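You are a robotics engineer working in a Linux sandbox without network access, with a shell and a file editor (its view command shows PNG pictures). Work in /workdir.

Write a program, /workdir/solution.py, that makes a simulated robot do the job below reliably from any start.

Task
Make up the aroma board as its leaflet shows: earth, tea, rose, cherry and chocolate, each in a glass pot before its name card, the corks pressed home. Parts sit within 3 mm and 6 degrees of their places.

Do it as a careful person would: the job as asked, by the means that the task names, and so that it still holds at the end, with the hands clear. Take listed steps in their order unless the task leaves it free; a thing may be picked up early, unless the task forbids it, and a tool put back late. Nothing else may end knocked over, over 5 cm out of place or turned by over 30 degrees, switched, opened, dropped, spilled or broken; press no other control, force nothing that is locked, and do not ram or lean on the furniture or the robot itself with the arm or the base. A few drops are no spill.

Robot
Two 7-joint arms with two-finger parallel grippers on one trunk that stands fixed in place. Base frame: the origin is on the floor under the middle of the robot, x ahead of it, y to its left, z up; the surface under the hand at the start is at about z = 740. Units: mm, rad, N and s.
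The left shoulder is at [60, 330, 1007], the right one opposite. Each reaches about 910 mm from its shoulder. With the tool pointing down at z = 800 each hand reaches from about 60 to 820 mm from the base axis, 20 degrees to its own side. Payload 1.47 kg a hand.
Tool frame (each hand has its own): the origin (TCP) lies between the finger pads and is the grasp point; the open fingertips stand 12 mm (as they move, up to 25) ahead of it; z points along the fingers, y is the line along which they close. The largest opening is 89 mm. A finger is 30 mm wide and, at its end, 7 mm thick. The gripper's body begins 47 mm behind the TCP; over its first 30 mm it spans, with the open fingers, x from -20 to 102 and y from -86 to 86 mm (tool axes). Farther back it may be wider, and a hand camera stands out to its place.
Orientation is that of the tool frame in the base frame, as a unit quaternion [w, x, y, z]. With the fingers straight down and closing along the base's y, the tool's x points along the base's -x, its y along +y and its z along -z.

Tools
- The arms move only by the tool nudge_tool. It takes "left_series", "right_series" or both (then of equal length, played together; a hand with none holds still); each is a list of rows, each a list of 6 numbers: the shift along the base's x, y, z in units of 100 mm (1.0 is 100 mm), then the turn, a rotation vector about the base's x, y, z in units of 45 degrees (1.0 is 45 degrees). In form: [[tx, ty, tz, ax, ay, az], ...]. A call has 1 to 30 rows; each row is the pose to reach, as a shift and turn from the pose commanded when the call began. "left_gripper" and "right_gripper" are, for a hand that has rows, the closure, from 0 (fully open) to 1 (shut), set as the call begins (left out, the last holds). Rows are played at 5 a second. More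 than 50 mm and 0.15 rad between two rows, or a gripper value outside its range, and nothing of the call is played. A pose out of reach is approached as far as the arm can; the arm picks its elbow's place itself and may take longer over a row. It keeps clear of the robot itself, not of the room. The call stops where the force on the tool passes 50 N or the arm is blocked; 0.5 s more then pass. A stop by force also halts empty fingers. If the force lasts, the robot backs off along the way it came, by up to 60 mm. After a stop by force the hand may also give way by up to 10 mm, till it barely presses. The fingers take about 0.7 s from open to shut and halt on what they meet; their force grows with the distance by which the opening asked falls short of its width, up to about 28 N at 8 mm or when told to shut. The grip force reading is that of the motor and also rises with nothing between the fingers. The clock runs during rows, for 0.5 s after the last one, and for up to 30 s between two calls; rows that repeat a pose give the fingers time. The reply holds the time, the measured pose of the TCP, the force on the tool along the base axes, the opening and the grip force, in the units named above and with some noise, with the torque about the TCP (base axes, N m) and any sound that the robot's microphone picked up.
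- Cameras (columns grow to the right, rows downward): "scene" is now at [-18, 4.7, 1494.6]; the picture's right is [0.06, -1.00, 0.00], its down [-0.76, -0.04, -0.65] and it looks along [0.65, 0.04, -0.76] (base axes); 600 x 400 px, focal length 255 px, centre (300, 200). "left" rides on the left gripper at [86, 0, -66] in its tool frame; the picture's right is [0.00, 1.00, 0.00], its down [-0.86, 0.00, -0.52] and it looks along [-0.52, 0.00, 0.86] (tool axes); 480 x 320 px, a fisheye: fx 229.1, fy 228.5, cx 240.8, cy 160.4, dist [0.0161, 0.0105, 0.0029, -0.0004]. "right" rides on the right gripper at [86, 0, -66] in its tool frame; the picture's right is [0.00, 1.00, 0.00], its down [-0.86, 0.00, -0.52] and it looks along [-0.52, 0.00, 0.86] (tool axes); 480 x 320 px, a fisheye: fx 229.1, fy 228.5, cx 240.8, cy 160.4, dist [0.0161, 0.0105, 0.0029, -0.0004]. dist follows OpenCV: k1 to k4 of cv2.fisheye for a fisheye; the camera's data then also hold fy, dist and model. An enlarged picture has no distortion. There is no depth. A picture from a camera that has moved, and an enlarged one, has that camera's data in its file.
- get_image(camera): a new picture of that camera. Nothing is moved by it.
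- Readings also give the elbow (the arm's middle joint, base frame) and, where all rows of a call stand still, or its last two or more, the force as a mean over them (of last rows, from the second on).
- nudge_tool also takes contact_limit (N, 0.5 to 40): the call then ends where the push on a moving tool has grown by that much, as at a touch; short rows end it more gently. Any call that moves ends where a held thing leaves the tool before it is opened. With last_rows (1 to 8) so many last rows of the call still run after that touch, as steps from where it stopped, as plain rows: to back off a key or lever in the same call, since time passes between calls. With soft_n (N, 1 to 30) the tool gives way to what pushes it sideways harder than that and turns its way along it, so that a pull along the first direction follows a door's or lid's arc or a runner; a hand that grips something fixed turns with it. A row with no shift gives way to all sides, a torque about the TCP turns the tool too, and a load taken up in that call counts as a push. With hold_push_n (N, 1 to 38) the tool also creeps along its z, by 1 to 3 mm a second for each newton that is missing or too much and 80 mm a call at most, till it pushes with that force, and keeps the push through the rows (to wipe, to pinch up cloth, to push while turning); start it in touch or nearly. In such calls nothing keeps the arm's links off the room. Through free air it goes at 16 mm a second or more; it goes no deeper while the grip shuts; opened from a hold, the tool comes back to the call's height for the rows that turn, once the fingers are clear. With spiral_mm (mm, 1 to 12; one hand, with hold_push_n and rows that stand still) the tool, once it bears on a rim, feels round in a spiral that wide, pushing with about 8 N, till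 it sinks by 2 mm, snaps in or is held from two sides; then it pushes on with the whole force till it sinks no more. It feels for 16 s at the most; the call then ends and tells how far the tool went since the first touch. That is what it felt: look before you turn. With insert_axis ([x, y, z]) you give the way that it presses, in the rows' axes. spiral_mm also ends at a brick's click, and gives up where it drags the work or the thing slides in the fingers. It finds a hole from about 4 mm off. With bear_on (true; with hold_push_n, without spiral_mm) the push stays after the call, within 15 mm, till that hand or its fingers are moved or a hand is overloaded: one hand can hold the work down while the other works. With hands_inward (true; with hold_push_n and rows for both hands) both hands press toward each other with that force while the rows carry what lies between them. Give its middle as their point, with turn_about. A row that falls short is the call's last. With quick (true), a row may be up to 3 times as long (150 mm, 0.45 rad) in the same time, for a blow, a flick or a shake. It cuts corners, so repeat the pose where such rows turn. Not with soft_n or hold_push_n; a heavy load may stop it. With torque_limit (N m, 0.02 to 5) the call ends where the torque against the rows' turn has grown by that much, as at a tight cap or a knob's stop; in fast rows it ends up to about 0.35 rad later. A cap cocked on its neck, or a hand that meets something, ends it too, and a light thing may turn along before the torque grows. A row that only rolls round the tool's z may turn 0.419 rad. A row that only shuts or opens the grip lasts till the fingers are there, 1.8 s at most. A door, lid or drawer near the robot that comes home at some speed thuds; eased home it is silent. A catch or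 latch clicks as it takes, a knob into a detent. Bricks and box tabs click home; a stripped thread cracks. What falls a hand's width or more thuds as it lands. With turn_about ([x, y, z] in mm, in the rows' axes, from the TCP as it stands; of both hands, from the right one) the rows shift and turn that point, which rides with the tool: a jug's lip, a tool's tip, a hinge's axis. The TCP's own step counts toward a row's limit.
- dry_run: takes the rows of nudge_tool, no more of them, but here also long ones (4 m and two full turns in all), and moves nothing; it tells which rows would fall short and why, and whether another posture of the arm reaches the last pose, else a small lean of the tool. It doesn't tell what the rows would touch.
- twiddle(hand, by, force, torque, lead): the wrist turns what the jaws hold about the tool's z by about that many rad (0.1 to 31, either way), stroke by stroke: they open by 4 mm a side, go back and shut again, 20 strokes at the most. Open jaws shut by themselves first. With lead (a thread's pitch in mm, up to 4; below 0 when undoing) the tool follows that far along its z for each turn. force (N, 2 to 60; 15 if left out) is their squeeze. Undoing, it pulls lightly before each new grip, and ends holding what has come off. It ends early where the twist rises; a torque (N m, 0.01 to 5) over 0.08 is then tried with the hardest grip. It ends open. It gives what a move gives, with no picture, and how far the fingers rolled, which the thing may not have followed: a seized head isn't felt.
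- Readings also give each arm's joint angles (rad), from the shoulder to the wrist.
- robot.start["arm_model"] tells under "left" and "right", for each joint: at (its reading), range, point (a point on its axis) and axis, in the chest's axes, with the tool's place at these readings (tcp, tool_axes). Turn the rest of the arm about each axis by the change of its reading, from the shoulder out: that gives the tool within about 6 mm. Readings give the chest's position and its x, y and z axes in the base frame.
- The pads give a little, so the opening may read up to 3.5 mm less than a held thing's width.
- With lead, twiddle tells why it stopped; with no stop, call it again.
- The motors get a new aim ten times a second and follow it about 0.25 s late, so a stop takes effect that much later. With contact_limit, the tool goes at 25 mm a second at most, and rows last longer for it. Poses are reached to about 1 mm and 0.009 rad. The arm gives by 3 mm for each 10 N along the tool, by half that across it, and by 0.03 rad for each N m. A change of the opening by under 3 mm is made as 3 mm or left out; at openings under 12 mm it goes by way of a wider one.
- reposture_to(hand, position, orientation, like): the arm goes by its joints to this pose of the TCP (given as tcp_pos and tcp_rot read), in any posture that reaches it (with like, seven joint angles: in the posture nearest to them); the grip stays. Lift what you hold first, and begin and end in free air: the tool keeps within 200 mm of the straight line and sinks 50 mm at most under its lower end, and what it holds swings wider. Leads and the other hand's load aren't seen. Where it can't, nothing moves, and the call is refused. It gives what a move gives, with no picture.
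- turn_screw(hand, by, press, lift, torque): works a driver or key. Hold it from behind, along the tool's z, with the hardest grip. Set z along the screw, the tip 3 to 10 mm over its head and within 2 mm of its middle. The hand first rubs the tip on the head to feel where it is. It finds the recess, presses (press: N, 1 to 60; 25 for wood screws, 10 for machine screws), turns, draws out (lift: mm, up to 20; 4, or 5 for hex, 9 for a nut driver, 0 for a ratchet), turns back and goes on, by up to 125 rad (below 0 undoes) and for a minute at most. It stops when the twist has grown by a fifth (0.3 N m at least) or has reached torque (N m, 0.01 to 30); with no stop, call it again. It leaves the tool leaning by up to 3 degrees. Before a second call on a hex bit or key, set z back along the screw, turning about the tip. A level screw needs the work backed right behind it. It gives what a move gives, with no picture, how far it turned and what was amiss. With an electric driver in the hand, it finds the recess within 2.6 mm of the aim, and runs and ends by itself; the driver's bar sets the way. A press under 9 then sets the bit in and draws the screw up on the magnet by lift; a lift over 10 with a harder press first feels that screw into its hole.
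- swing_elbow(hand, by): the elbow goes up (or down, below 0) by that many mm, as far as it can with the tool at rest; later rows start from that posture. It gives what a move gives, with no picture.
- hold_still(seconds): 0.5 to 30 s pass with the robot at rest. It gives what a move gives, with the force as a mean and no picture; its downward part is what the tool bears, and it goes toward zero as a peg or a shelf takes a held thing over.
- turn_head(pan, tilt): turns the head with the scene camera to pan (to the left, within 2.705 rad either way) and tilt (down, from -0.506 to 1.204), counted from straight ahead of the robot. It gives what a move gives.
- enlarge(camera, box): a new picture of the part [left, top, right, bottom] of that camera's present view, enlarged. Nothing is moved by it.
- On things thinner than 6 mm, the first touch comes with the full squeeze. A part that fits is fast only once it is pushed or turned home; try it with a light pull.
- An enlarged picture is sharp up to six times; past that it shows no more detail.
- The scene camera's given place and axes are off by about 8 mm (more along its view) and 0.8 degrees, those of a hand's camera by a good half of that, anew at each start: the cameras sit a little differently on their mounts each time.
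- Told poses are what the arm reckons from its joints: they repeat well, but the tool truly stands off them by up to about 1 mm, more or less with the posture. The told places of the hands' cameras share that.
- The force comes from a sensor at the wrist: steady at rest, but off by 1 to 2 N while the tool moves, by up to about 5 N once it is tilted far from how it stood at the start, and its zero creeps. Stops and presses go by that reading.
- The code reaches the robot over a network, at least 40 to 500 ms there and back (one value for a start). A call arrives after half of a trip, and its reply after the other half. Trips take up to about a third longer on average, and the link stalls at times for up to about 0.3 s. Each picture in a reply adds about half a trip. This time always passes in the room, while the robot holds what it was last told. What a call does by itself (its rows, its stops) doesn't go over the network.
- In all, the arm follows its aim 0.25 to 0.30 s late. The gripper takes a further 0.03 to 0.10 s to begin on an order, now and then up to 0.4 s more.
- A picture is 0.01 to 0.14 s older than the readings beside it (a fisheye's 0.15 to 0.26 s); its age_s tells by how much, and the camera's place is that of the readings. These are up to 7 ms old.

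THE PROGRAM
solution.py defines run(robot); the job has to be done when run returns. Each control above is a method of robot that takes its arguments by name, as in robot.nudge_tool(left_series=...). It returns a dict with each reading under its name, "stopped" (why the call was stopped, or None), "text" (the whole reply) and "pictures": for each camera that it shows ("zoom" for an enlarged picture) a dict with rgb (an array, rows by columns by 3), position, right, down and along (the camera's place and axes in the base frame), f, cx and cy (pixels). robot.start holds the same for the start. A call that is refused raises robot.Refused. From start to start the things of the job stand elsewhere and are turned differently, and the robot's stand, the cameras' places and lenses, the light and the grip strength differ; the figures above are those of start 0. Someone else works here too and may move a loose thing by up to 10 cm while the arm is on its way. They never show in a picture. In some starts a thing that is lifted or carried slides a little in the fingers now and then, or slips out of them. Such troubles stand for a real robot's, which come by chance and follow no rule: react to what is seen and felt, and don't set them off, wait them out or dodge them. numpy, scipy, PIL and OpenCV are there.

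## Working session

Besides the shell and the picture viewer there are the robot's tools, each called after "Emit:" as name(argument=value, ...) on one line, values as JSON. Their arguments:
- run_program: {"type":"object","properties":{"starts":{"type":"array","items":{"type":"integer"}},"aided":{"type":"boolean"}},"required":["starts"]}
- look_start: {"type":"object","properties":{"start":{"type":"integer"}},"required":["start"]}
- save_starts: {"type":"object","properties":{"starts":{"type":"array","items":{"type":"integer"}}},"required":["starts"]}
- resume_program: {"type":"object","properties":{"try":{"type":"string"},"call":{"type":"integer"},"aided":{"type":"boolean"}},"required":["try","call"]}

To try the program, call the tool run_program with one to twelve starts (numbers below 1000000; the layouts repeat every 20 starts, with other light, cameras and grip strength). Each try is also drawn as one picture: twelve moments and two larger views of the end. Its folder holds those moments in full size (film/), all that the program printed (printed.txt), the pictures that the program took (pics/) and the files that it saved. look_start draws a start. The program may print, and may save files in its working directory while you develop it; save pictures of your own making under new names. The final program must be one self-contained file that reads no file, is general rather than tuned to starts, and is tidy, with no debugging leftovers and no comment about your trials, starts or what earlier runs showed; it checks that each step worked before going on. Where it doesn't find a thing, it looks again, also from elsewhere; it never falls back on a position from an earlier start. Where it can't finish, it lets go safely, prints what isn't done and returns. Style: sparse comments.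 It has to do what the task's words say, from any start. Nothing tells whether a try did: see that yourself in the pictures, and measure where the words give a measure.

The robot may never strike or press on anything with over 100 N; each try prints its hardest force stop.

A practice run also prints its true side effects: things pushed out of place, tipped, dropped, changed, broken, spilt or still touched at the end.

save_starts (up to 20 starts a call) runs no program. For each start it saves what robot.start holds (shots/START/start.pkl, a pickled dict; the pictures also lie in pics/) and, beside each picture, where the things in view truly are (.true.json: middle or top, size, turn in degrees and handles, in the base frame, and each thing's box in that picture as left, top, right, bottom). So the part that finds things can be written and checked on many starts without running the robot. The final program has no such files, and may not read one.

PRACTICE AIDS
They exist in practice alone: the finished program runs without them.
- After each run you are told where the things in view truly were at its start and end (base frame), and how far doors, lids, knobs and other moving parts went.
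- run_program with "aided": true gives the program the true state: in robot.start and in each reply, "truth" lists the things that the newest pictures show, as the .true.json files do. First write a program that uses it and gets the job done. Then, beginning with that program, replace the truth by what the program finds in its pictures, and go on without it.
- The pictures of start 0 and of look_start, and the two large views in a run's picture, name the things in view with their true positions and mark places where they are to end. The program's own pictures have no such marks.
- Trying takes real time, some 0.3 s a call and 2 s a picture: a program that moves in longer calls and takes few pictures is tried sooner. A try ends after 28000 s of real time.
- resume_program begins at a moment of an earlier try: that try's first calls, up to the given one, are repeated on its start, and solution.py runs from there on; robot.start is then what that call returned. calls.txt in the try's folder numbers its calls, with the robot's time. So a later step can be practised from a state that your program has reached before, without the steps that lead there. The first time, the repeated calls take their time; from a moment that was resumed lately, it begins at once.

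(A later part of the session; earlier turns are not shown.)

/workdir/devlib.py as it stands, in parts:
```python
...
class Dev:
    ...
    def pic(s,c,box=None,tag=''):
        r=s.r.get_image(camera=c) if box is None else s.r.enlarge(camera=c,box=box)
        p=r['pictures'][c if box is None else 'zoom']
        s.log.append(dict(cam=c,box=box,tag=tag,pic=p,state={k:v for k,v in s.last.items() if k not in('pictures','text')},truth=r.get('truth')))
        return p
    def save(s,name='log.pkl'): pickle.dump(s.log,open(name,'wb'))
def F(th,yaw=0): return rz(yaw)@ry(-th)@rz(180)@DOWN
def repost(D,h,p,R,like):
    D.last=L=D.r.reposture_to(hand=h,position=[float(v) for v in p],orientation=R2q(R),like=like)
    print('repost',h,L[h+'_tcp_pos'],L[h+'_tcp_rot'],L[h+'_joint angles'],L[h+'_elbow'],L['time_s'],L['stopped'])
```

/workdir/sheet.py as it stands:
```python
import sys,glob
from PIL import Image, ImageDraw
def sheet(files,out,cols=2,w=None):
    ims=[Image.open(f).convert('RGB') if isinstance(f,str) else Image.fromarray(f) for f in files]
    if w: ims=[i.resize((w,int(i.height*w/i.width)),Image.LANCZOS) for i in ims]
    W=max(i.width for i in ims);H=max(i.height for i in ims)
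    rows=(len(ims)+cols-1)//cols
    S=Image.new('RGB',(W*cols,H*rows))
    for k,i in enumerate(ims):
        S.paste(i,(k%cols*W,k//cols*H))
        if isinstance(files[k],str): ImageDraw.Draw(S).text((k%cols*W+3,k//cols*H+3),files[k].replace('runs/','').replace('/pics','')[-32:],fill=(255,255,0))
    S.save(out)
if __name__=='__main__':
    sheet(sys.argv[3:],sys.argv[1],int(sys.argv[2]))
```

View /workdir/v/a.png

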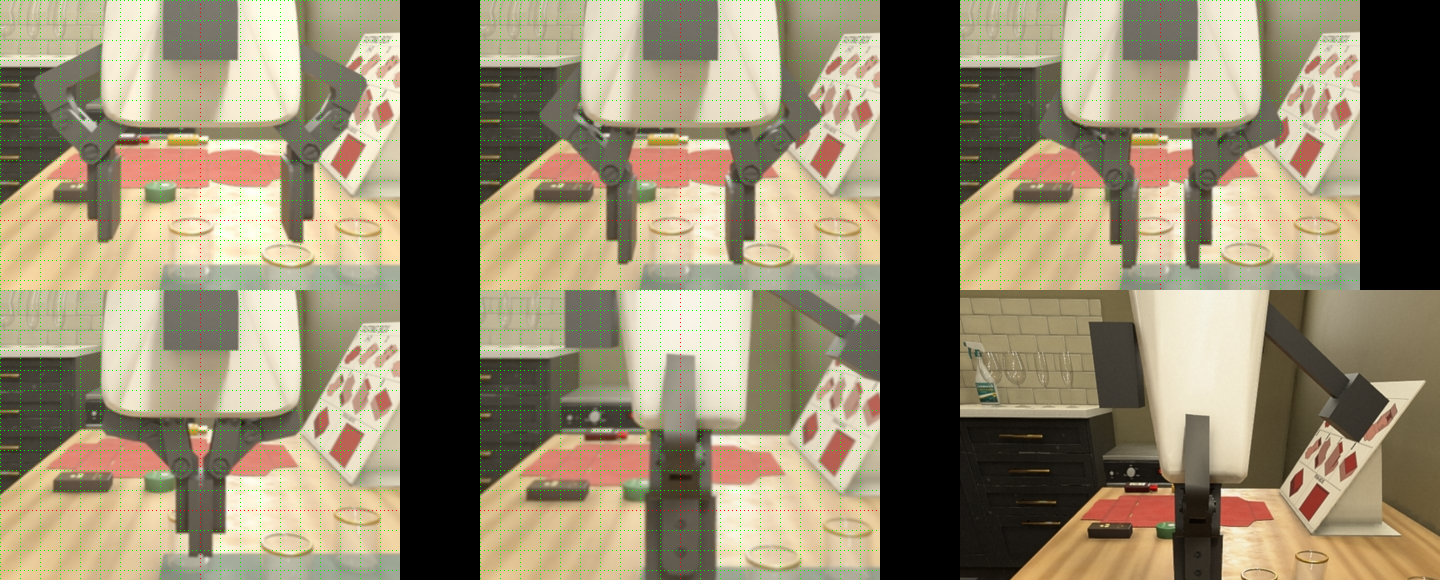

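```bash
cd /workdir; cat >> devlib.py <<'E'
class Dev2(Dev):
    def __init__(s,robot):
        Dev.__init__(s,robot); s.cmd={}
    def pose(s,h): return s.cmd[h] if h in s.cmd else Dev.pose(s,h)
    def move(s,h,p,R=None,grip=None,step=40,hold=0,**kw):
        if R is None: R=s.pose(h)[1]
        rows=s.rows(h,p,R,step=step); rows+=[rows[-1]]*hold
        a={h+'_series':rows}
        if grip is not None: a[h+'_gripper']=max(0,min(1,1-grip/88.9))
        s.last=L=s.r.nudge_tool(**a,**kw)
        if L['stopped']: s.cmd.pop(h,None)
        else: s.cmd[h]=(np.array(p,float),R)
        extra={k:v for k,v in L.items() if not k.startswith(('left','right','chest','head','time','text','pictures','truth','stopped'))}
        print(h[0],np.round(p,1),'->',L[h+'_tcp_pos'],'F',L[h+'_wrist_force'],'w',L[h+'_gripper_width'],L[h+'_grasp_force'],'|',L['stopped'] or '',extra or '',L['time_s'])
        return L
    def rel(s,h,d,**k): return s.move(h,s.pose(h)[0]+d,**k)
    def truth(s,h,pat,near=None):
        s.pic(h,[140,60,340,260])
        for t in s.log[-1]['truth'] or []:
            if isinstance(t,dict) and pat in t['name'] and (near is None or np.linalg.norm(np.array(t['centre'][:2])-near[:2])<40): print('    TRUE',t['name'],t['centre'],t['yaw'],t['tilt'])
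E
cat > explore4.py <<'E'
def run(robot):
    D=Dev2(robot); A=np.array
    print(type(robot.start['truth']), str(robot.start['truth'])[:200])
    repost(D,'right',[520,-330,1000],F(10),[0,0.3,0,1.8,0,1.2,0])
    repost(D,'left',[620,200,950],F(30),[0.2,0.4,0.2,1.8,-.5,0.6,0.7])
    h='left'
    D.move(h,[756,50,880],F(30),grip=62); D.truth(h,'earth name')
    D.move(h,[756,50,828],step=20)
    D.rel(h,[0,0,0],grip=48,hold=4); D.rel(h,[0,0,0],grip=44,hold=4); D.truth(h,'earth name')
    D.move(h,[756,50,875],step=20); D.truth(h,'earth name')
    D.move(h,[665.7,194,875]); D.move(h,[665.7,194,861],hold=1); D.truth(h,'earth name'); D.pic(h,[190,130,290,230])
    D.move(h,[665.7,194,820],step=3,contact_limit=3); print(D.last['text']); D.truth(h,'earth name')
    D.rel(h,[0,0,0],grip=58,hold=4); D.rel(h,[0,0,50]); D.truth(h,'earth name')
    D.move(h,[596,336,880],F(15),grip=70); D.truth(h,'pot',A([596,336]))
    D.move(h,[596,336,805],step=20); D.rel(h,[0,0,0],grip=43,hold=4)
    D.rel(h,[0,0,60]); D.truth(h,'pot',A([596,336]))
    D.move(h,[611,194,865]); D.move(h,[611,194,838],hold=1); D.truth(h,'pot',A([611,194]))
    D.move(h,[611,194,800],step=3,contact_limit=3); D.truth(h,'pot',A([611,194]))
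    D.rel(h,[0,0,0],grip=56,hold=4); D.rel(h,[0,0,50]); D.truth(h,'pot',A([611,194]))
    D.move(h,[510,14,880],F(10),grip=45); D.truth(h,'earth clod')
    D.move(h,[510,14,780],step=20)
    for w in (30,26,23,20): D.rel(h,[0,0,0],grip=w,hold=4)
    D.rel(h,[0,0,100]); D.truth(h,'earth clod')
    D.move(h,[611,194,880]); D.move(h,[611,194,850]); D.move(h,[611,194,825],step=3,contact_limit=3); D.rel(h,[0,0,1]); D.truth(h,'earth clod')
    D.rel(h,[0,0,0],grip=34,hold=4); D.truth(h,'earth clod'); D.rel(h,[0,0,50]); D.truth(h,'earth clod')
    D.move(h,[520,400,1000],F(10))
    h='right'
    D.move(h,[542,-364,860],F(10),grip=70); D.truth(h,'cork')
    D.move(h,[542,-364,776],step=20); D.rel(h,[0,0,0],grip=40,hold=4); D.rel(h,[0,0,120]); D.truth(h,'cork')
    D.move(h,[542,-364,900],F(40,30))
    D.move(h,[542,-364,860],F(10)); D.move(h,[542,-364,777]); D.rel(h,[0,0,0],grip=70,hold=4); D.rel(h,[0,0,80])
    D.move(h,[542,-364,860],F(30),grip=70); D.move(h,[542-6,-364,776],step=20); D.rel(h,[0,0,0],grip=0,hold=4); D.rel(h,[0,0,120])
    D.move(h,[605,194,896],F(30,30)); D.move(h,[611-5.2,194-3,858],hold=1); D.truth(h,'cork')
    for lim in (3,8,8,8,8): D.rel(h,[0,0,-20],step=1,contact_limit=lim)
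    D.truth(h,'cork'); D.rel(h,[0,0,0],grip=60,hold=4); D.rel(h,[0,0,50]); D.truth(h,'cork')
    D.move(h,[500,194,850],F(70,20));D.pic(h,[140,60,340,260])
    D.move(h,[500,100,950],F(40,20))
    D.save()
E
cat devlib.py explore4.py > solution.py
```

```text
(no output)
```

Emit:
run_program(starts=[0], aided=true)

```text
start 0: the program ran to its end; ended at 126 s after 82 calls; force stops 0; side effects: none; picture: runs/007_start0/film.png
truly, at the start (base frame, mm): small glass pot middle [493.0, 110.0, 776.0], turned -105.0 degrees; earth clod middle [510.0, 14.0, 761.0], turned -58.0 degrees; earth name card middle [756.0, 50.0, 790.0], turned -90.0 degrees; small glass pot middle [596.0, 336.0, 776.0], turned 120.0 degrees; pressed tea ball middle [494.0, 326.0, 760.0], turned 100.0 degrees; tea name card middle [756.0, -110.0, 790.0], turned -90.0 degrees; small glass pot middle [679.0, 406.0, 776.0], turned -26.0 degrees; dried rose bud middle [517.0, -129.0, 763.0], turned 127.0 degrees; rose name card middle [756.0, 210.0, 790.0], turned -90.0 degrees; small glass pot middle [796.0, 312.0, 776.0], turned 30.0 degrees; cherry middle [416.0, 235.0, 751.0], turned -69.0 degrees; cherry name card middle [756.0, -30.0, 790.0], turned -90.0 degrees; small glass pot middle [509.0, 407.0, 776.0], turned -73.0 degrees; chocolate praline middle [464.0, -32.0, 749.0], turned -158.0 degrees; chocolate name card middle [756.0, 130.0, 790.0], turned -90.0 degrees; wide cork stopper middle [542.0, -364.0, 752.0], turned 158.0 degrees
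truly, at the end (base frame, mm): small glass pot middle [493.0, 110.0, 776.0], turned -105.0 degrees; earth clod middle [612.0, 194.0, 778.0], turned -61.0 degrees; earth name card middle [665.0, 194.0, 802.0], turned -90.0 degrees; small glass pot middle [611.0, 195.0, 788.0], turned 120.0 degrees; pressed tea ball middle [494.0, 326.0, 760.0], turned 100.0 degrees; tea name card middle [756.0, -110.0, 790.0], turned -90.0 degrees; small glass pot middle [679.0, 406.0, 776.0], turned -26.0 degrees; dried rose bud middle [517.0, -129.0, 763.0], turned 127.0 degrees; rose name card middle [756.0, 210.0, 790.0], turned -90.0 degrees; small glass pot middle [796.0, 312.0, 776.0], turned 30.0 degrees; cherry middle [416.0, 235.0, 751.0], turned -69.0 degrees; cherry name card middle [756.0, -30.0, 790.0], turned -90.0 degrees; small glass pot middle [509.0, 407.0, 776.0], turned -73.0 degrees; chocolate praline middle [464.0, -32.0, 749.0], turned -158.0 degrees; chocolate name card middle [756.0, 130.0, 790.0], turned -90.0 degrees; wide cork stopper middle [611.0, 195.0, 817.0], turned -171.0 degrees
3, 0.2, -0.1] w 46.8 16.6 |   84.7
r [ 542. -364.  777.] -> [541.6, -364.2, 776.4] F [0.1, 0.2, -0.2] w 69.9 0.0 |   86.7
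r [ 542. -364.  857.] -> [541.1, -364.2, 857.1] F [-0.6, 0.1, 0.1] w 69.9 0.1 |   87.9
r [ 542 -364  860] -> [541.8, -363.5, 860.3] F [-0.9, -0.4, -0.6] w 69.9 0.0 |   89.3
r [ 536 -364  776] -> [536.1, -364.0, 776.1] F [-0.6, -0.4, 0.1] w 69.9 0.0 |   91.1
r [ 536. -364.  776.] -> [535.9, -363.3, 777.5] F [-1.9, 0.5, 4.3] w 46.8 27.8 |   93.3
r [ 536. -364.  896.] -> [535.4, -364.1, 896.2] F [-0.7, 0.0, -0.7] w 46.8 27.4 |   95.2
r [605 194 896] -> [604.7, 193.9, 896.7] F [-0.3, -0.5, -0.1] w 46.8 27.6 |   99.0
r [605.8 191.  858. ] -> [605.3, 191.4, 858.0] F [0.0, -0.1, -0.4] w 46.8 27.8 |   100.3
    TRUE wide cork stopper [611.0, 195.0, 832.0] -171.0 0
r [605.8 191.  838. ] -> [605.6, 191.4, 843.0] F [-0.8, -0.2, 0.5] w 46.8 28.2 | stopped in row 20 (right hand): the force on the tool changed by as much as was asked; the commanded pose now lies on the row's line, as far along as the tool got  105.4
r [605.6 191.4 823. ] -> [605.9, 191.4, 843.0] F [-0.5, -0.4, 1.1] w 46.8 27.9 | stopped in row 9 (right hand): the force on the tool changed by as much as was asked; the commanded pose now lies on the row's line, as far along as the tool got  107.8
r [605.9 191.4 823. ] -> [605.8, 191.4, 842.9] F [-0.7, -0.4, 0.9] w 46.8 27.1 | stopped in row 10 (right hand): the force on the tool changed by as much as was asked; the commanded pose now lies on the row's line, as far along as the tool got  110.6
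r [605.8 191.4 822.9] -> [606.0, 191.4, 842.9] F [-0.7, -0.5, 1.1] w 46.8 28.2 | stopped in row 8 (right hand): the force on the tool changed by as much as was asked; the commanded pose now lies on the row's line, as far along as the tool got  113.0
r [606.  191.4 822.9] -> [606.1, 191.4, 842.9] F [-0.9, -0.4, 0.9] w 46.8 27.8 | stopped in row 10 (right hand): the force on the tool changed by as much as was asked; the commanded pose now lies on the row's line, as far along as the tool got  115.7
    TRUE wide cork stopper [611.0, 195.0, 817.0] -171.0 0
r [606.1 191.4 842.9] -> [605.8, 191.4, 842.2] F [-0.4, -0.3, -0.6] w 59.7 0.0 |   118.0
r [606.1 191.4 892.9] -> [605.3, 190.7, 891.6] F [-0.9, -0.2, -0.3] w 59.7 0.1 |   119.2
    TRUE wide cork stopper [611.0, 195.0, 817.0] -171.0 0
r [500 194 850] -> [499.6, 193.9, 849.0] F [-1.2, -0.8, -0.8] w 59.7 0.0 |   122.6
r [500 100 950] -> [499.8, 100.6, 948.7] F [-0.5, -0.5, -0.5] w 59.7 0.0 |   125.6
```

```bash
cd /workdir; grep -v -E "^(left|right|chest|head|time)" runs/007_start0/printed.txt | cut -c1-330 | head -70
```

```text
<class 'list'> [{'name': 'small glass pot', 'centre': [493.0, 110.0, 776.0], 'size': [46.0, 46.0, 52.0], 'yaw': -105.0, 'tilt': 0, 'foot_top_z': [750.0, 802.0]}, {'name': 'earth clod', 'centre': [510.0, 14.0, 761.0]
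repost right [520.4, -330.3, 999.9] [-0.003, 0.996, -0.002, 0.088] [0.035, -0.18, -0.035, 2.189, -0.003, 0.956, 0.003] [59.1, -332.0, 1305.0] 3.6 None
repost left [620.1, 199.3, 949.4] [0.001, 0.965, 0.0, 0.261] [0.005, 0.098, 0.236, 2.182, -0.384, 0.374, 0.555] [138.9, 317.1, 1293.9] 6.9 None
l [756  50 880] -> [756.0, 50.3, 880.5] F [0.1, 1.2, 0.7] w 62.1 0.0 |   9.1
    TRUE earth name card [756.0, 50.0, 790.0] -90.0 0
l [756  50 828] -> [756.1, 50.0, 829.1] F [0.4, 1.4, 0.7] w 62.1 0.0 |   10.8
l [756.  50. 828.] -> [755.9, 50.7, 828.5] F [0.3, 1.3, 0.8] w 50.1 18.3 |   13.0
l [756.  50. 828.] -> [755.9, 50.7, 828.5] F [0.4, 1.4, 0.7] w 50.1 17.5 |   14.8
    TRUE earth name card [756.0, 51.0, 790.0] -90.0 0
l [756  50 875] -> [756.1, 50.7, 876.0] F [0.3, 1.0, 0.4] w 50.1 18.5 |   16.6
    TRUE earth name card [756.0, 51.0, 837.0] -90.0 0
l [665.7 194.  875. ] -> [665.6, 193.7, 876.0] F [0.4, 1.4, 0.6] w 50.1 18.1 |   19.5
l [665.7 194.  861. ] -> [665.7, 195.2, 861.4] F [0.4, 1.3, 0.4] w 50.1 18.3 |   21.5
    TRUE earth name card [666.0, 195.0, 823.0] -90.0 0
l [665.7 194.  820. ] -> [665.3, 194.0, 840.6] F [0.4, 1.4, 0.9] w 50.1 18.3 | stopped in row 10 (left hand): the force on the tool changed by as much as was asked; the commanded pose now lies on the row's line, as far along as the tool got  24.9
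stopped in row 10 (left hand): the force on the tool changed by as much as was asked; the commanded pose now lies on the row's line, as far along as the tool got
    TRUE earth name card [665.0, 194.0, 802.0] -90.0 1
l [665.3 194.  840.6] -> [665.3, 195.0, 840.4] F [0.4, 1.4, 0.8] w 57.9 0.1 |   27.2
l [665.3 194.  890.6] -> [665.1, 195.0, 890.2] F [0.1, 1.1, 0.4] w 57.9 0.0 |   28.4
    TRUE earth name card [665.0, 194.0, 802.0] -90.0 0
l [596 336 880] -> [596.2, 336.7, 879.6] F [0.1, 1.1, 0.3] w 69.9 0.1 |   30.5
    TRUE small glass pot [596.0, 336.0, 776.0] 120.0 0
l [596 336 805] -> [596.4, 336.8, 804.2] F [0.5, 0.9, 0.3] w 69.9 0.0 |   32.5
l [596. 336. 805.] -> [596.7, 336.7, 805.3] F [0.1, 0.8, 3.2] w 45.6 16.5 |   34.5
l [596. 336. 865.] -> [596.1, 336.7, 864.9] F [0.5, 0.8, -0.1] w 45.6 16.5 |   35.8
    TRUE small glass pot [596.0, 337.0, 836.0] 120.0 0
l [611 194 865] -> [611.8, 195.5, 864.5] F [0.3, 1.3, -0.2] w 45.6 16.8 |   37.7
l [611 194 838] -> [610.8, 194.2, 837.8] F [0.0, 0.9, -0.2] w 45.6 16.8 |   38.9
    TRUE small glass pot [610.0, 194.0, 808.0] 120.0 0
l [611 194 800] -> [611.3, 195.0, 817.3] F [0.3, 1.0, 0.2] w 45.6 16.4 | stopped in row 9 (left hand): the force on the tool changed by as much as was asked; the commanded pose now lies on the row's line, as far along as the tool got  41.8
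    TRUE small glass pot [611.0, 195.0, 788.0] 120.0 0
l [611.3 195.  817.3] -> [611.3, 195.0, 817.3] F [0.3, 0.8, 0.5] w 56.1 0.1 |   44.2
l [611.3 195.  867.3] -> [611.3, 194.6, 867.3] F [0.3, 1.0, 0.4] w 56.1 0.0 |   45.4
    TRUE small glass pot [611.0, 195.0, 788.0] 120.0 0
l [510  14 880] -> [510.5, 14.2, 880.7] F [-0.2, 0.4, 0.2] w 44.7 0.1 |   47.8
    TRUE earth clod [510.0, 14.0, 761.0] -58.0 0
l [510  14 780] -> [510.5, 13.6, 780.2] F [0.2, 0.9, 0.3] w 44.7 0.1 |   49.9
l [510.  14. 780.] -> [510.1, 13.5, 780.2] F [0.1, 0.7, 0.2] w 30.0 0.0 |   51.9
l [510.  14. 780.] -> [510.1, 13.5, 780.2] F [0.0, 0.6, 0.3] w 26.1 0.0 |   53.9
l [510.  14. 780.] -> [510.1, 13.5, 780.2] F [0.2, 0.3, 0.2] w 25.5 16.1 |   55.7
l [510.  14. 780.] -> [510.1, 13.5, 780.2] F [0.0, 0.5, 0.4] w 25.5 17.5 |   57.5
l [510.  14. 880.] -> [509.6, 14.3, 879.4] F [-0.1, 0.8, -0.4] w 25.5 16.3 |   58.8
    TRUE earth clod [510.0, 14.0, 861.0] -58.0 0
l [611 194 880] -> [611.0, 192.9, 879.8] F [0.1, 0.2, 0.0] w 25.5 16.8 |   61.2
l [611 194 850] -> [611.1, 193.4, 850.8] F [0.3, 0.1, 0.3] w 25.5 17.1 |   62.2
l [611 194 825] -> [611.4, 193.3, 841.1] F [-0.1, 0.6, 1.0] w 25.5 16.3 | stopped in row 6 (left hand): the force on the tool changed by as much as was asked; the commanded pose now lies on the row's line, as far along as the tool got  64.1
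l [611.4 193.3 842.1] -> [611.0, 193.2, 841.8] F [-0.1, 0.4, 0.2] w 25.5 17.1 |   65.1
    TRUE earth clod [611.0, 193.0, 823.0] -58.0 0
l [611.4 193.3 842.1] -> [611.3, 193.2, 842.1] F [0.0, 0.3, 0.5] w 34.5 0.1 |   67.4
    TRUE earth clod [611.0, 194.0, 778.0] -61.0 0
l [611.4 193.3 892.1] -> [611.2, 193.5, 891.8] F [0.2, 0.4, -0.1] w 34.5 0.1 |   69.0
    TRUE earth clod [611.0, 194.0, 778.0] -61.0 0
l [ 520  400 1000] -> [518.8, 400.3, 999.6] F [0.2, 0.9, 0.6] w 34.5 0.1 |   71.5
r [ 542 -364  860] -> [542.1, -364.5, 860.1] F [0.0, 0.0, -0.2] w 69.9 0.1 |   73.1
    TRUE wide cork stopper [542.0, -364.0, 752.0] 158.0 0
r [ 542 -364  776] -> [541.9, -363.6, 776.0] F [-0.2, 0.0, -0.3] w 69.9 0.0 |   75.4
r [ 542. -364.  776.] -> [542.1, -363.5, 776.2] F [-0.1, -0.2, -0.5] w 46.8 16.7 |   77.6
r [ 542. -364.  896.] -> [541.6, -364.3, 896.1] F [0.2, -0.2, -0.4] w 46.8 16.3 |   79.0
    TRUE wide cork stopper [542.0, -364.0, 872.0] 158.0 0
r [ 542 -364  900] -> [542.1, -363.9, 899.6] F [-0.7, -0.3, -0.3] w 46.8 15.9 |   81.3
r [ 542 -364  860] -> [542.4, -364.3, 859.5] F [-0.1, 0.0, -0.3] w 46.8 16.8 |   83.3
r [ 542 -364  777] -> [542.1, -364.1, 776.8] F [-0.3, 0.2, -0.1] w 46.8 16.6 |   84.7
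r [ 542. -364.  777.] -> [541.6, -364.2, 776.4] F [0.1, 0.2, -0.2] w 69.9 0.0 |   86.7
r [ 542. -364.  857.] -> [541.1, -364.2, 857.1] F [-0.6, 0.1, 0.1] w 69.9 0.1 |   87.9
r [ 542 -364  860] -> [541.8, -363.5, 860.3] F [-0.9, -0.4, -0.6] w 69.9 0.0 |   89.3
r [ 536 -364  776] -> [536.1, -364.0, 776.1] F [-0.6, -0.4, 0.1] w 69.9 0.0 |   91.1
r [ 536. -364.  776.] -> [535.9, -363.3, 777.5] F [-1.9, 0.5, 4.3] w 46.8 27.8 |   93.3
r [ 536. -364.  896.] -> [535.4, -364.1, 896.2] F [-0.7, 0.0, -0.7] w 46.8 27.4 |   95.2
r [605 194 896] -> [604.7, 193.9, 896.7] F [-0.3, -0.5, -0.1] w 46.8 27.6 |   99.0
r [605.8 191.  858. ] -> [605.3, 191.4, 858.0] F [0.0, -0.1, -0.4] w 46.8 27.8 |   100.3
```

```bash
cd /workdir; F=$(ls runs/007_start0/pics/*zoom.png); echo $F | tr ' ' '\n' | wc -l; python sheet.py v/a.png 3 $(echo "$F" | sed -n '1p;4p;5p;9p;10p;15p;16p;21p;$p'); tail -8 runs/007_start0/calls.txt
```

```text
23
75 115.7 s nudge_tool
76 115.9 s enlarge
77 118.0 s nudge_tool
78 119.2 s nudge_tool
79 119.6 s enlarge
80 122.6 s nudge_tool
81 122.8 s enlarge
82 125.6 s nudge_tool
```

View /workdir/v/a.png

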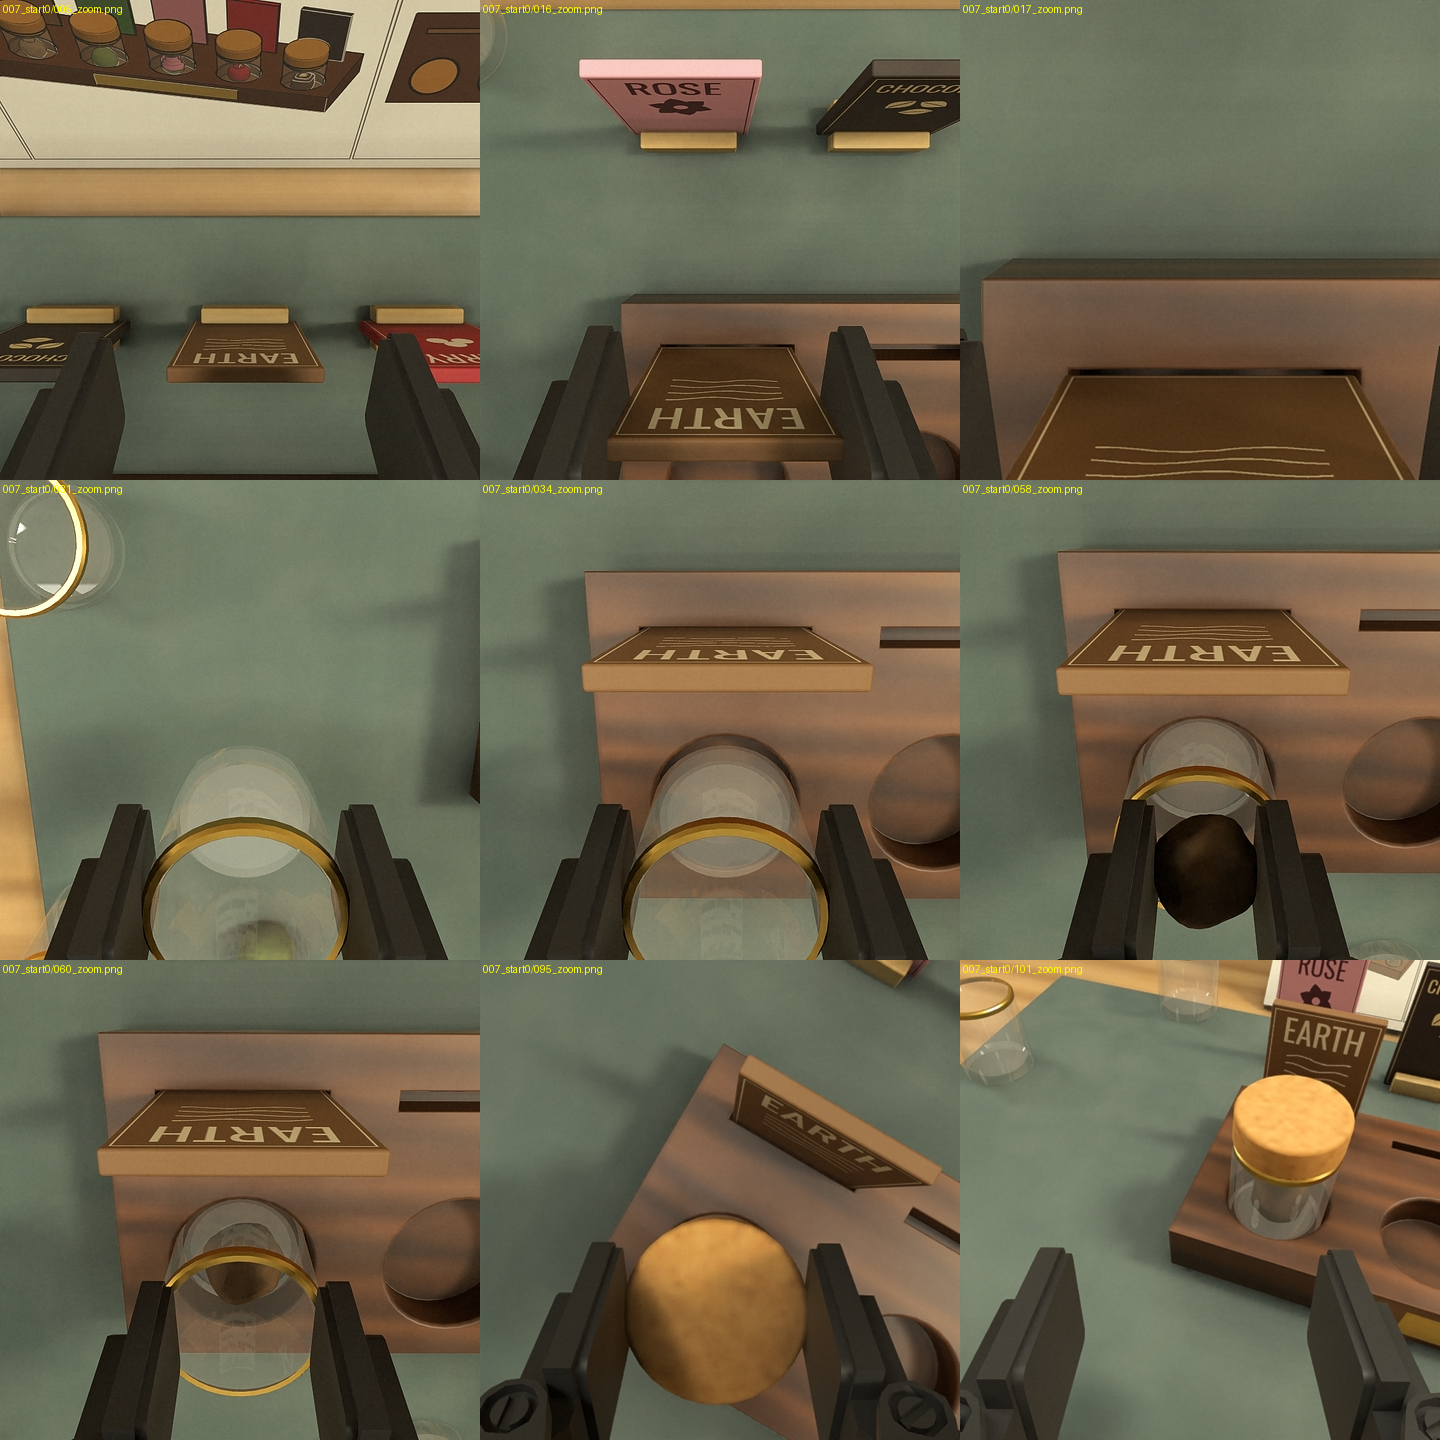

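```bash
cd /workdir; cat > explore5.py <<'E'
def run(robot):
    D=Dev2(robot); A=np.array; h='right'
    R=F(30,30); tip=R@A([-14,0,23.])
    D.move(h,[500,194,900],F(70,20)); D.move(h,[500,170,790+45],F(95,10)); D.pic(h); D.pic(h,[200,170,280,250])
    D.move(h,[520,170,900],F(60,20))
    D.move(h,A([611,195,860])-tip,R,grip=0,hold=3); D.move(h,A([611,195,835])-tip,R)
    D.rel(h,[0,0,-20],step=2,contact_limit=2)
    for k in range(12):
        L=D.rel(h,[0,0,-1],hold=2)
        if L['right_wrist_force'][2]>38: break
    D.truth(h,'cork')
    D.rel(h,[0,0,40]); D.rel(h,[0,0,0],grip=80,hold=3);D.truth(h,'cork')
    D.move(h,[500,194,900],F(70,20)); D.move(h,[500,170,790+45],F(95,10)); D.pic(h); D.pic(h,[200,170,280,250])
    D.save()
E
cat devlib.py explore5.py > solution.py
```

```text
(no output)
```

Emit:
resume_program(try="runs/007_start0", call=79, aided=true)

```text
start 0: the program ran to its end; ended at 160 s after 28 calls; force stops 0; side effects: none; picture: runs/008_start0/film.png
truly, at the start (base frame, mm): small glass pot middle [493.0, 110.0, 776.0], turned -105.0 degrees; earth clod middle [510.0, 14.0, 761.0], turned -58.0 degrees; earth name card middle [756.0, 50.0, 790.0], turned -90.0 degrees; small glass pot middle [596.0, 336.0, 776.0], turned 120.0 degrees; pressed tea ball middle [494.0, 326.0, 760.0], turned 100.0 degrees; tea name card middle [756.0, -110.0, 790.0], turned -90.0 degrees; small glass pot middle [679.0, 406.0, 776.0], turned -26.0 degrees; dried rose bud middle [517.0, -129.0, 763.0], turned 127.0 degrees; rose name card middle [756.0, 210.0, 790.0], turned -90.0 degrees; small glass pot middle [796.0, 312.0, 776.0], turned 30.0 degrees; cherry middle [416.0, 235.0, 751.0], turned -69.0 degrees; cherry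 name card middle [756.0, -30.0, 790.0], turned -90.0 degrees; small glass pot middle [509.0, 407.0, 776.0], turned -73.0 degrees; chocolate praline middle [464.0, -32.0, 749.0], turned -158.0 degrees; chocolate name card middle [756.0, 130.0, 790.0], turned -90.0 degrees; wide cork stopper middle [542.0, -364.0, 752.0], turned 158.0 degrees
truly, at the end (base frame, mm): small glass pot middle [493.0, 110.0, 776.0], turned -105.0 degrees; earth clod middle [612.0, 194.0, 778.0], turned -60.0 degrees; earth name card middle [665.0, 194.0, 802.0], turned -90.0 degrees; small glass pot middle [611.0, 195.0, 788.0], turned 120.0 degrees; pressed tea ball middle [494.0, 326.0, 760.0], turned 100.0 degrees; tea name card middle [756.0, -110.0, 790.0], turned -90.0 degrees; small glass pot middle [679.0, 406.0, 776.0], turned -26.0 degrees; dried rose bud middle [517.0, -129.0, 763.0], turned 127.0 degrees; rose name card middle [756.0, 210.0, 790.0], turned -90.0 degrees; small glass pot middle [796.0, 312.0, 776.0], turned 30.0 degrees; cherry middle [416.0, 235.0, 751.0], turned -69.0 degrees; cherry name card middle [756.0, -30.0, 790.0], turned -90.0 degrees; small glass pot middle [509.0, 407.0, 776.0], turned -73.0 degrees; chocolate praline middle [464.0, -32.0, 749.0], turned -158.0 degrees; chocolate name card middle [756.0, 130.0, 790.0], turned -90.0 degrees; wide cork stopper middle [611.0, 195.0, 817.0], turned -171.0 degrees
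r [500 194 900] -> [501.0, 194.2, 900.1] F [-1.2, -0.9, -0.7] w 59.7 0.1 |   122.6
r [500 170 835] -> [502.0, 170.8, 837.1] F [-0.7, -1.0, -0.6] w 59.7 0.0 |   124.1
r [520 170 900] -> [520.0, 170.9, 900.1] F [-0.9, -0.8, -0.6] w 59.7 0.0 |   127.4
r [611.5 195.3 886.9] -> [611.2, 196.3, 886.7] F [-0.4, -0.7, -0.6] w 0.0 22.6 |   129.8
r [611.5 195.3 861.9] -> [612.6, 195.3, 863.8] F [-0.4, -0.2, -0.3] w 0.0 23.0 |   131.6
r [611.5 195.3 841.9] -> [612.7, 195.9, 857.7] F [-0.6, -0.4, 0.2] w 0.0 22.7 | stopped in row 5 (right hand): the force on the tool changed by as much as was asked; the commanded pose now lies on the row's line, as far along as the tool got  133.3
r [612.7 195.9 856.7] -> [612.7, 196.0, 857.7] F [-0.5, 0.2, 1.7] w 0.0 22.4 |   134.7
r [612.7 195.9 855.7] -> [612.7, 196.1, 857.6] F [-0.6, -0.3, 3.1] w 0.0 22.1 |   136.1
r [612.7 195.9 854.7] -> [612.4, 196.1, 857.6] F [-0.2, -0.2, 4.0] w 0.0 21.9 |   137.5
r [612.7 195.9 853.7] -> [612.6, 196.3, 857.6] F [-1.2, -0.7, 5.2] w 0.0 22.1 |   138.8
r [612.7 195.9 852.7] -> [612.7, 196.3, 857.5] F [-1.8, -1.8, 6.5] w 0.0 22.0 |   140.3
r [612.7 195.9 851.7] -> [612.6, 196.1, 857.5] F [-0.5, -0.6, 6.4] w 0.0 21.9 |   141.7
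r [612.7 195.9 850.7] -> [612.8, 196.2, 857.5] F [-1.4, -1.0, 7.7] w 0.0 22.0 |   143.1
r [612.7 195.9 849.7] -> [612.8, 196.2, 857.4] F [-1.3, -0.8, 8.7] w 0.0 21.9 |   144.5
r [612.7 195.9 848.7] -> [613.0, 196.4, 857.4] F [-1.8, -1.9, 9.6] w 0.0 22.4 |   145.8
r [612.7 195.9 847.7] -> [613.0, 196.4, 857.3] F [-1.9, -1.9, 10.5] w 0.0 21.8 |   147.2
r [612.7 195.9 846.7] -> [613.3, 196.6, 857.1] F [-1.9, -2.0, 10.9] w 0.0 22.2 |   148.7
r [612.7 195.9 845.7] -> [613.5, 196.8, 857.0] F [-2.1, -2.3, 11.5] w 0.0 22.4 |   150.0
    TRUE wide cork stopper [612.0, 196.0, 817.0] -171.0 2
r [612.7 195.9 885.7] -> [611.3, 195.7, 884.4] F [-0.5, -0.4, -0.4] w 0.0 23.3 |   152.2
r [612.7 195.9 885.7] -> [611.3, 195.6, 884.4] F [-0.6, -0.4, -0.5] w 79.5 0.0 |   154.4
    TRUE wide cork stopper [611.0, 195.0, 817.0] -171.0 0
r [500 194 900] -> [497.6, 193.9, 898.3] F [-0.9, -1.2, -0.6] w 79.5 0.2 |   157.0
r [500 170 835] -> [499.0, 170.3, 833.6] F [-1.0, -0.9, -0.6] w 79.5 0.0 |   159.0
```

```bash
cd /workdir; cat > explore5.py <<'E'
def run(robot):
    D=Dev2(robot); A=np.array; h='right'
    R=F(30,30); tip=R@A([-14,0,24.])
    D.move(h,A([611,195,860])-tip,R,grip=14,hold=3); D.move(h,A([611,195,835])-tip,R)
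    D.rel(h,[0,0,-20],step=2,contact_limit=2)
    D.rel(h,[0,0,-10],step=5,hold=2)
    D.rel(h,[0,0,-10],step=5,hold=2); D.truth(h,'cork')
    D.rel(h,[0,0,-10],step=5,hold=2); D.truth(h,'cork')
    D.move(h,A([611,195,835])-tip,R)
    D.rel(h,[0,0,-20],step=2,contact_limit=2)
    try:
        D.rel(h,[0,0,0],hold=20,hold_push_n=37,insert_axis=[0,0,-1]); print(D.last['text'][:400])
    except robot.Refused as e: print(e)
    D.truth(h,'cork'); D.cmd={}
    D.rel(h,[0,0,40]); D.rel(h,[0,0,0],grip=80,hold=3);D.truth(h,'cork')
    D.move(h,[500,170,900],F(70,20)); D.move(h,[520,180,790],F(100,10)); D.pic(h); D.pic(h,[200,130,280,210])
    D.save()
E
cat devlib.py explore5.py > solution.py; sed -i 's/D.move(h,\[520,180,790\],F(100,10))/D.move(h,[520,180,820],F(90,10))/' solution.py
```

```text
(no output)
```

Emit:
resume_program(try="runs/007_start0", call=79, aided=true)

```text
start 0: the program ran to its end; ended at 149 s after 19 calls; force stops 0; side effects: none; picture: runs/009_start0/film.png
truly, at the start (base frame, mm): small glass pot middle [493.0, 110.0, 776.0], turned -105.0 degrees; earth clod middle [510.0, 14.0, 761.0], turned -58.0 degrees; earth name card middle [756.0, 50.0, 790.0], turned -90.0 degrees; small glass pot middle [596.0, 336.0, 776.0], turned 120.0 degrees; pressed tea ball middle [494.0, 326.0, 760.0], turned 100.0 degrees; tea name card middle [756.0, -110.0, 790.0], turned -90.0 degrees; small glass pot middle [679.0, 406.0, 776.0], turned -26.0 degrees; dried rose bud middle [517.0, -129.0, 763.0], turned 127.0 degrees; rose name card middle [756.0, 210.0, 790.0], turned -90.0 degrees; small glass pot middle [796.0, 312.0, 776.0], turned 30.0 degrees; cherry middle [416.0, 235.0, 751.0], turned -69.0 degrees; cherry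 name card middle [756.0, -30.0, 790.0], turned -90.0 degrees; small glass pot middle [509.0, 407.0, 776.0], turned -73.0 degrees; chocolate praline middle [464.0, -32.0, 749.0], turned -158.0 degrees; chocolate name card middle [756.0, 130.0, 790.0], turned -90.0 degrees; wide cork stopper middle [542.0, -364.0, 752.0], turned 158.0 degrees
truly, at the end (base frame, mm): small glass pot middle [493.0, 110.0, 776.0], turned -105.0 degrees; earth clod middle [611.0, 194.0, 778.0], turned -60.0 degrees; earth name card middle [666.0, 195.0, 802.0], turned -90.0 degrees; small glass pot middle [610.0, 195.0, 788.0], turned 121.0 degrees; pressed tea ball middle [494.0, 326.0, 760.0], turned 100.0 degrees; tea name card middle [756.0, -110.0, 790.0], turned -90.0 degrees; small glass pot middle [679.0, 406.0, 776.0], turned -26.0 degrees; dried rose bud middle [517.0, -129.0, 763.0], turned 127.0 degrees; rose name card middle [756.0, 210.0, 790.0], turned -90.0 degrees; small glass pot middle [796.0, 312.0, 776.0], turned 30.0 degrees; cherry middle [416.0, 235.0, 751.0], turned -69.0 degrees; cherry name card middle [756.0, -30.0, 790.0], turned -90.0 degrees; small glass pot middle [509.0, 407.0, 776.0], turned -73.0 degrees; chocolate praline middle [464.0, -32.0, 749.0], turned -158.0 degrees; chocolate name card middle [756.0, 130.0, 790.0], turned -90.0 degrees; wide cork stopper middle [610.0, 195.0, 816.0], turned -170.0 degrees
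r [611.1 195.1 887.8] -> [611.1, 195.2, 888.1] F [-0.6, -0.2, 0.0] w 13.5 0.0 |   121.3
r [611.1 195.1 862.8] -> [611.3, 195.5, 862.4] F [-0.8, -0.2, -0.7] w 13.5 0.1 |   122.5
r [611.1 195.1 842.8] -> [611.1, 195.8, 858.6] F [-0.4, 0.0, 0.3] w 14.1 0.0 | stopped in row 4 (right hand): the force on the tool changed by as much as was asked; the commanded pose now lies on the row's line, as far along as the tool got  124.1
r [611.1 195.8 848.6] -> [611.5, 196.3, 858.3] F [-2.5, -2.4, 9.7] w 13.5 0.0 |   125.7
r [611.1 195.8 838.6] -> [612.0, 196.4, 857.4] F [-6.2, -6.4, 19.2] w 14.1 0.3 |  {'heard': 'snap'} 127.2
    TRUE wide cork stopper [612.0, 196.0, 816.0] -171.0 2
r [611.1 195.8 828.6] -> [613.3, 197.7, 857.9] F [-8.5, -8.9, 29.8] w 14.4 1.2 |   129.2
    TRUE wide cork stopper [613.0, 197.0, 817.0] -171.0 4
r [611.1 195.1 862.8] -> [611.1, 194.1, 862.2] F [-0.5, 0.1, -0.6] w 13.5 0.1 |   130.7
r [611.1 195.1 842.8] -> [611.3, 194.2, 857.2] F [-0.6, -0.3, 0.3] w 13.5 0.1 | stopped in row 5 (right hand): the force on the tool changed by as much as was asked; the commanded pose now lies on the row's line, as far along as the tool got  132.4
r [611.3 194.2 857.2] -> [617.2, 197.9, 857.7] F [1.2, 0.3, 1.3] w 14.1 0.7 | stopped in row 21 (right hand): the arm was blocked (hand on something outside); the commanded pose is now the measured one {'stops so far': 1} 137.8
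time_s: 137.8
left_tcp_pos: [519.3, 400.2, 999.4]
left_tcp_rot: [-0.002, 0.996, 0.0, 0.089]
left_wrist_force: [0.1, 0.4, 0.6]
left_mean force: [0.19, 0.56, 0.56]
left_wrist_torque: [-0.05, 0.03, -0.01]
left_gripper_width: 34.5
left_grasp_force: 0.1
left_joint angles: [-0.295, -0.166, 0.126, 2.175, 0.058, 0.956, -0.197]
left_elbow: [65.2, 325.1, 1305.0]
right_tcp_pos: [617.2, 197.9, 857.7]
right_tc
    TRUE wide cork stopper [610.0, 195.0, 816.0] -170.0 0
r [617.2 197.9 897.7] -> [616.8, 197.8, 895.8] F [-0.7, -0.4, -0.2] w 13.5 0.1 |  {'stops so far': 1} 140.0
r [617.2 197.9 897.7] -> [616.5, 198.9, 898.0] F [-0.7, -0.2, -0.6] w 79.5 0.0 |  {'stops so far': 1} 143.0
    TRUE wide cork stopper [610.0, 195.0, 816.0] -170.0 0
r [500 170 900] -> [500.9, 170.4, 899.0] F [-1.0, -0.8, -0.5] w 79.5 0.1 |  {'stops so far': 1} 146.2
r [520 180 820] -> [521.1, 180.7, 820.2] F [-1.7, -1.3, -0.6] w 79.5 0.0 |  {'stops so far': 1} 147.7
```

```bash
cd /workdir; python sheet.py v/a.png 3 $(ls runs/009_start0/pics/*.png | tail -2) $(ls runs/008_start0/pics/*.png | tail -1)
```

```text
(no output)
```

View /workdir/v/a.png

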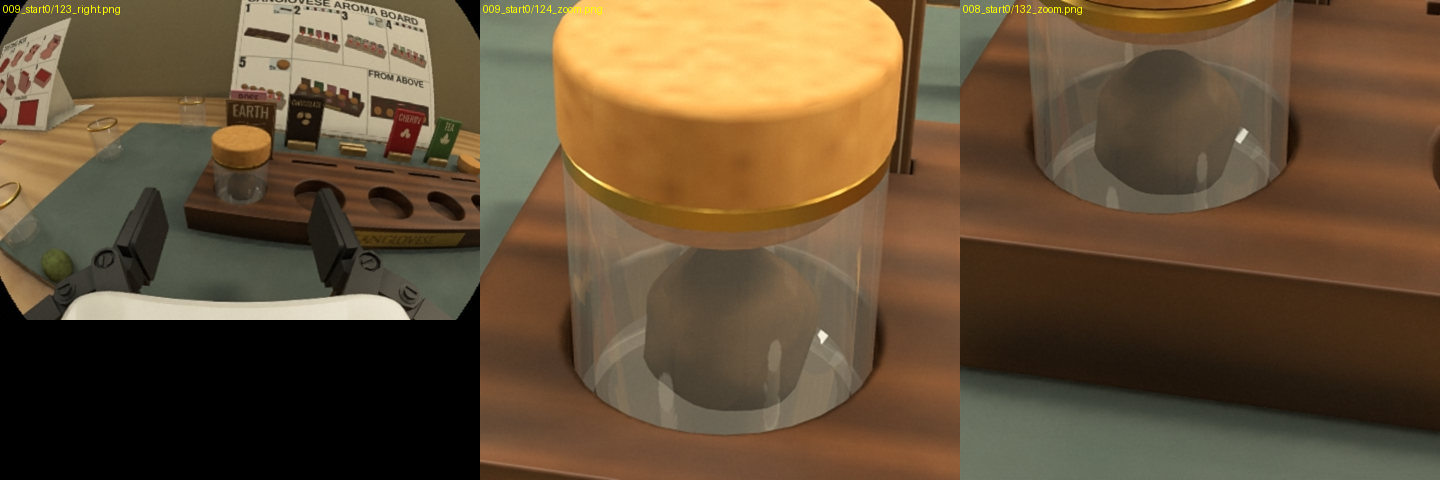

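```bash
cd /workdir; cat > explore6.py <<'E'
def run(robot):
    import io,contextlib
    D=Dev2(robot); A=np.array
    by=[t['centre'][1] for t in robot.start['truth'] if t['name']=='earth name card'][0]
    out=io.StringIO()
    with contextlib.redirect_stdout(out):
        for h,sg in (('left',1),('right',-1)): repost(D,h,[520,sg*520,1060],F(5,sg*20),[-0.4,-0.1,0,1.9,0,1.3,0])
        v=D.pic('scene',tag='full')
        for dy in (260,-260):
            q=A([620,by+dy,760])-v['position']; u=v['cx']+v['f']*(q@v['right'])/(q@v['along']); w=v['cy']+v['f']*(q@v['down'])/(q@v['along'])
            D.pic('scene',[int(u-100),int(w-60),int(u+100),int(w+73)],tag='scene')
        for h,sg in (('left',1),('right',-1)):
            y=sg*max(sg*by+40,min(sg*by+144,40))
            def look(at,th,yaw,dist,box,tag):
                R=F(th,yaw); p=A(at)-R@(A([86,0,-66])+dist*A([-.52,0,.854]))
                D.move(h,p,R,hold=1); D.pic(h,box,tag=tag)
            box=[120,50,360,210]
            for th,yaw in ((31,0),(31,sg*45),(2,0),(31,-sg*75),(62,-sg*25)): look([630,y,778],th,yaw,220,box,'calib')
            for at,th in (([500,by+sg*110,750],15),([540,by+sg*340,750],15),([730,by+sg*330,750],30)):
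                look(at,th,0,330,[110,30,370,203],'sweep')
            D.move(h,[520,sg*520,1060],F(5,sg*20))
    open('moves.txt','w').write(out.getvalue())
    D.save()
E
cat devlib.py explore6.py > solution.py
```

```text
(no output)
```

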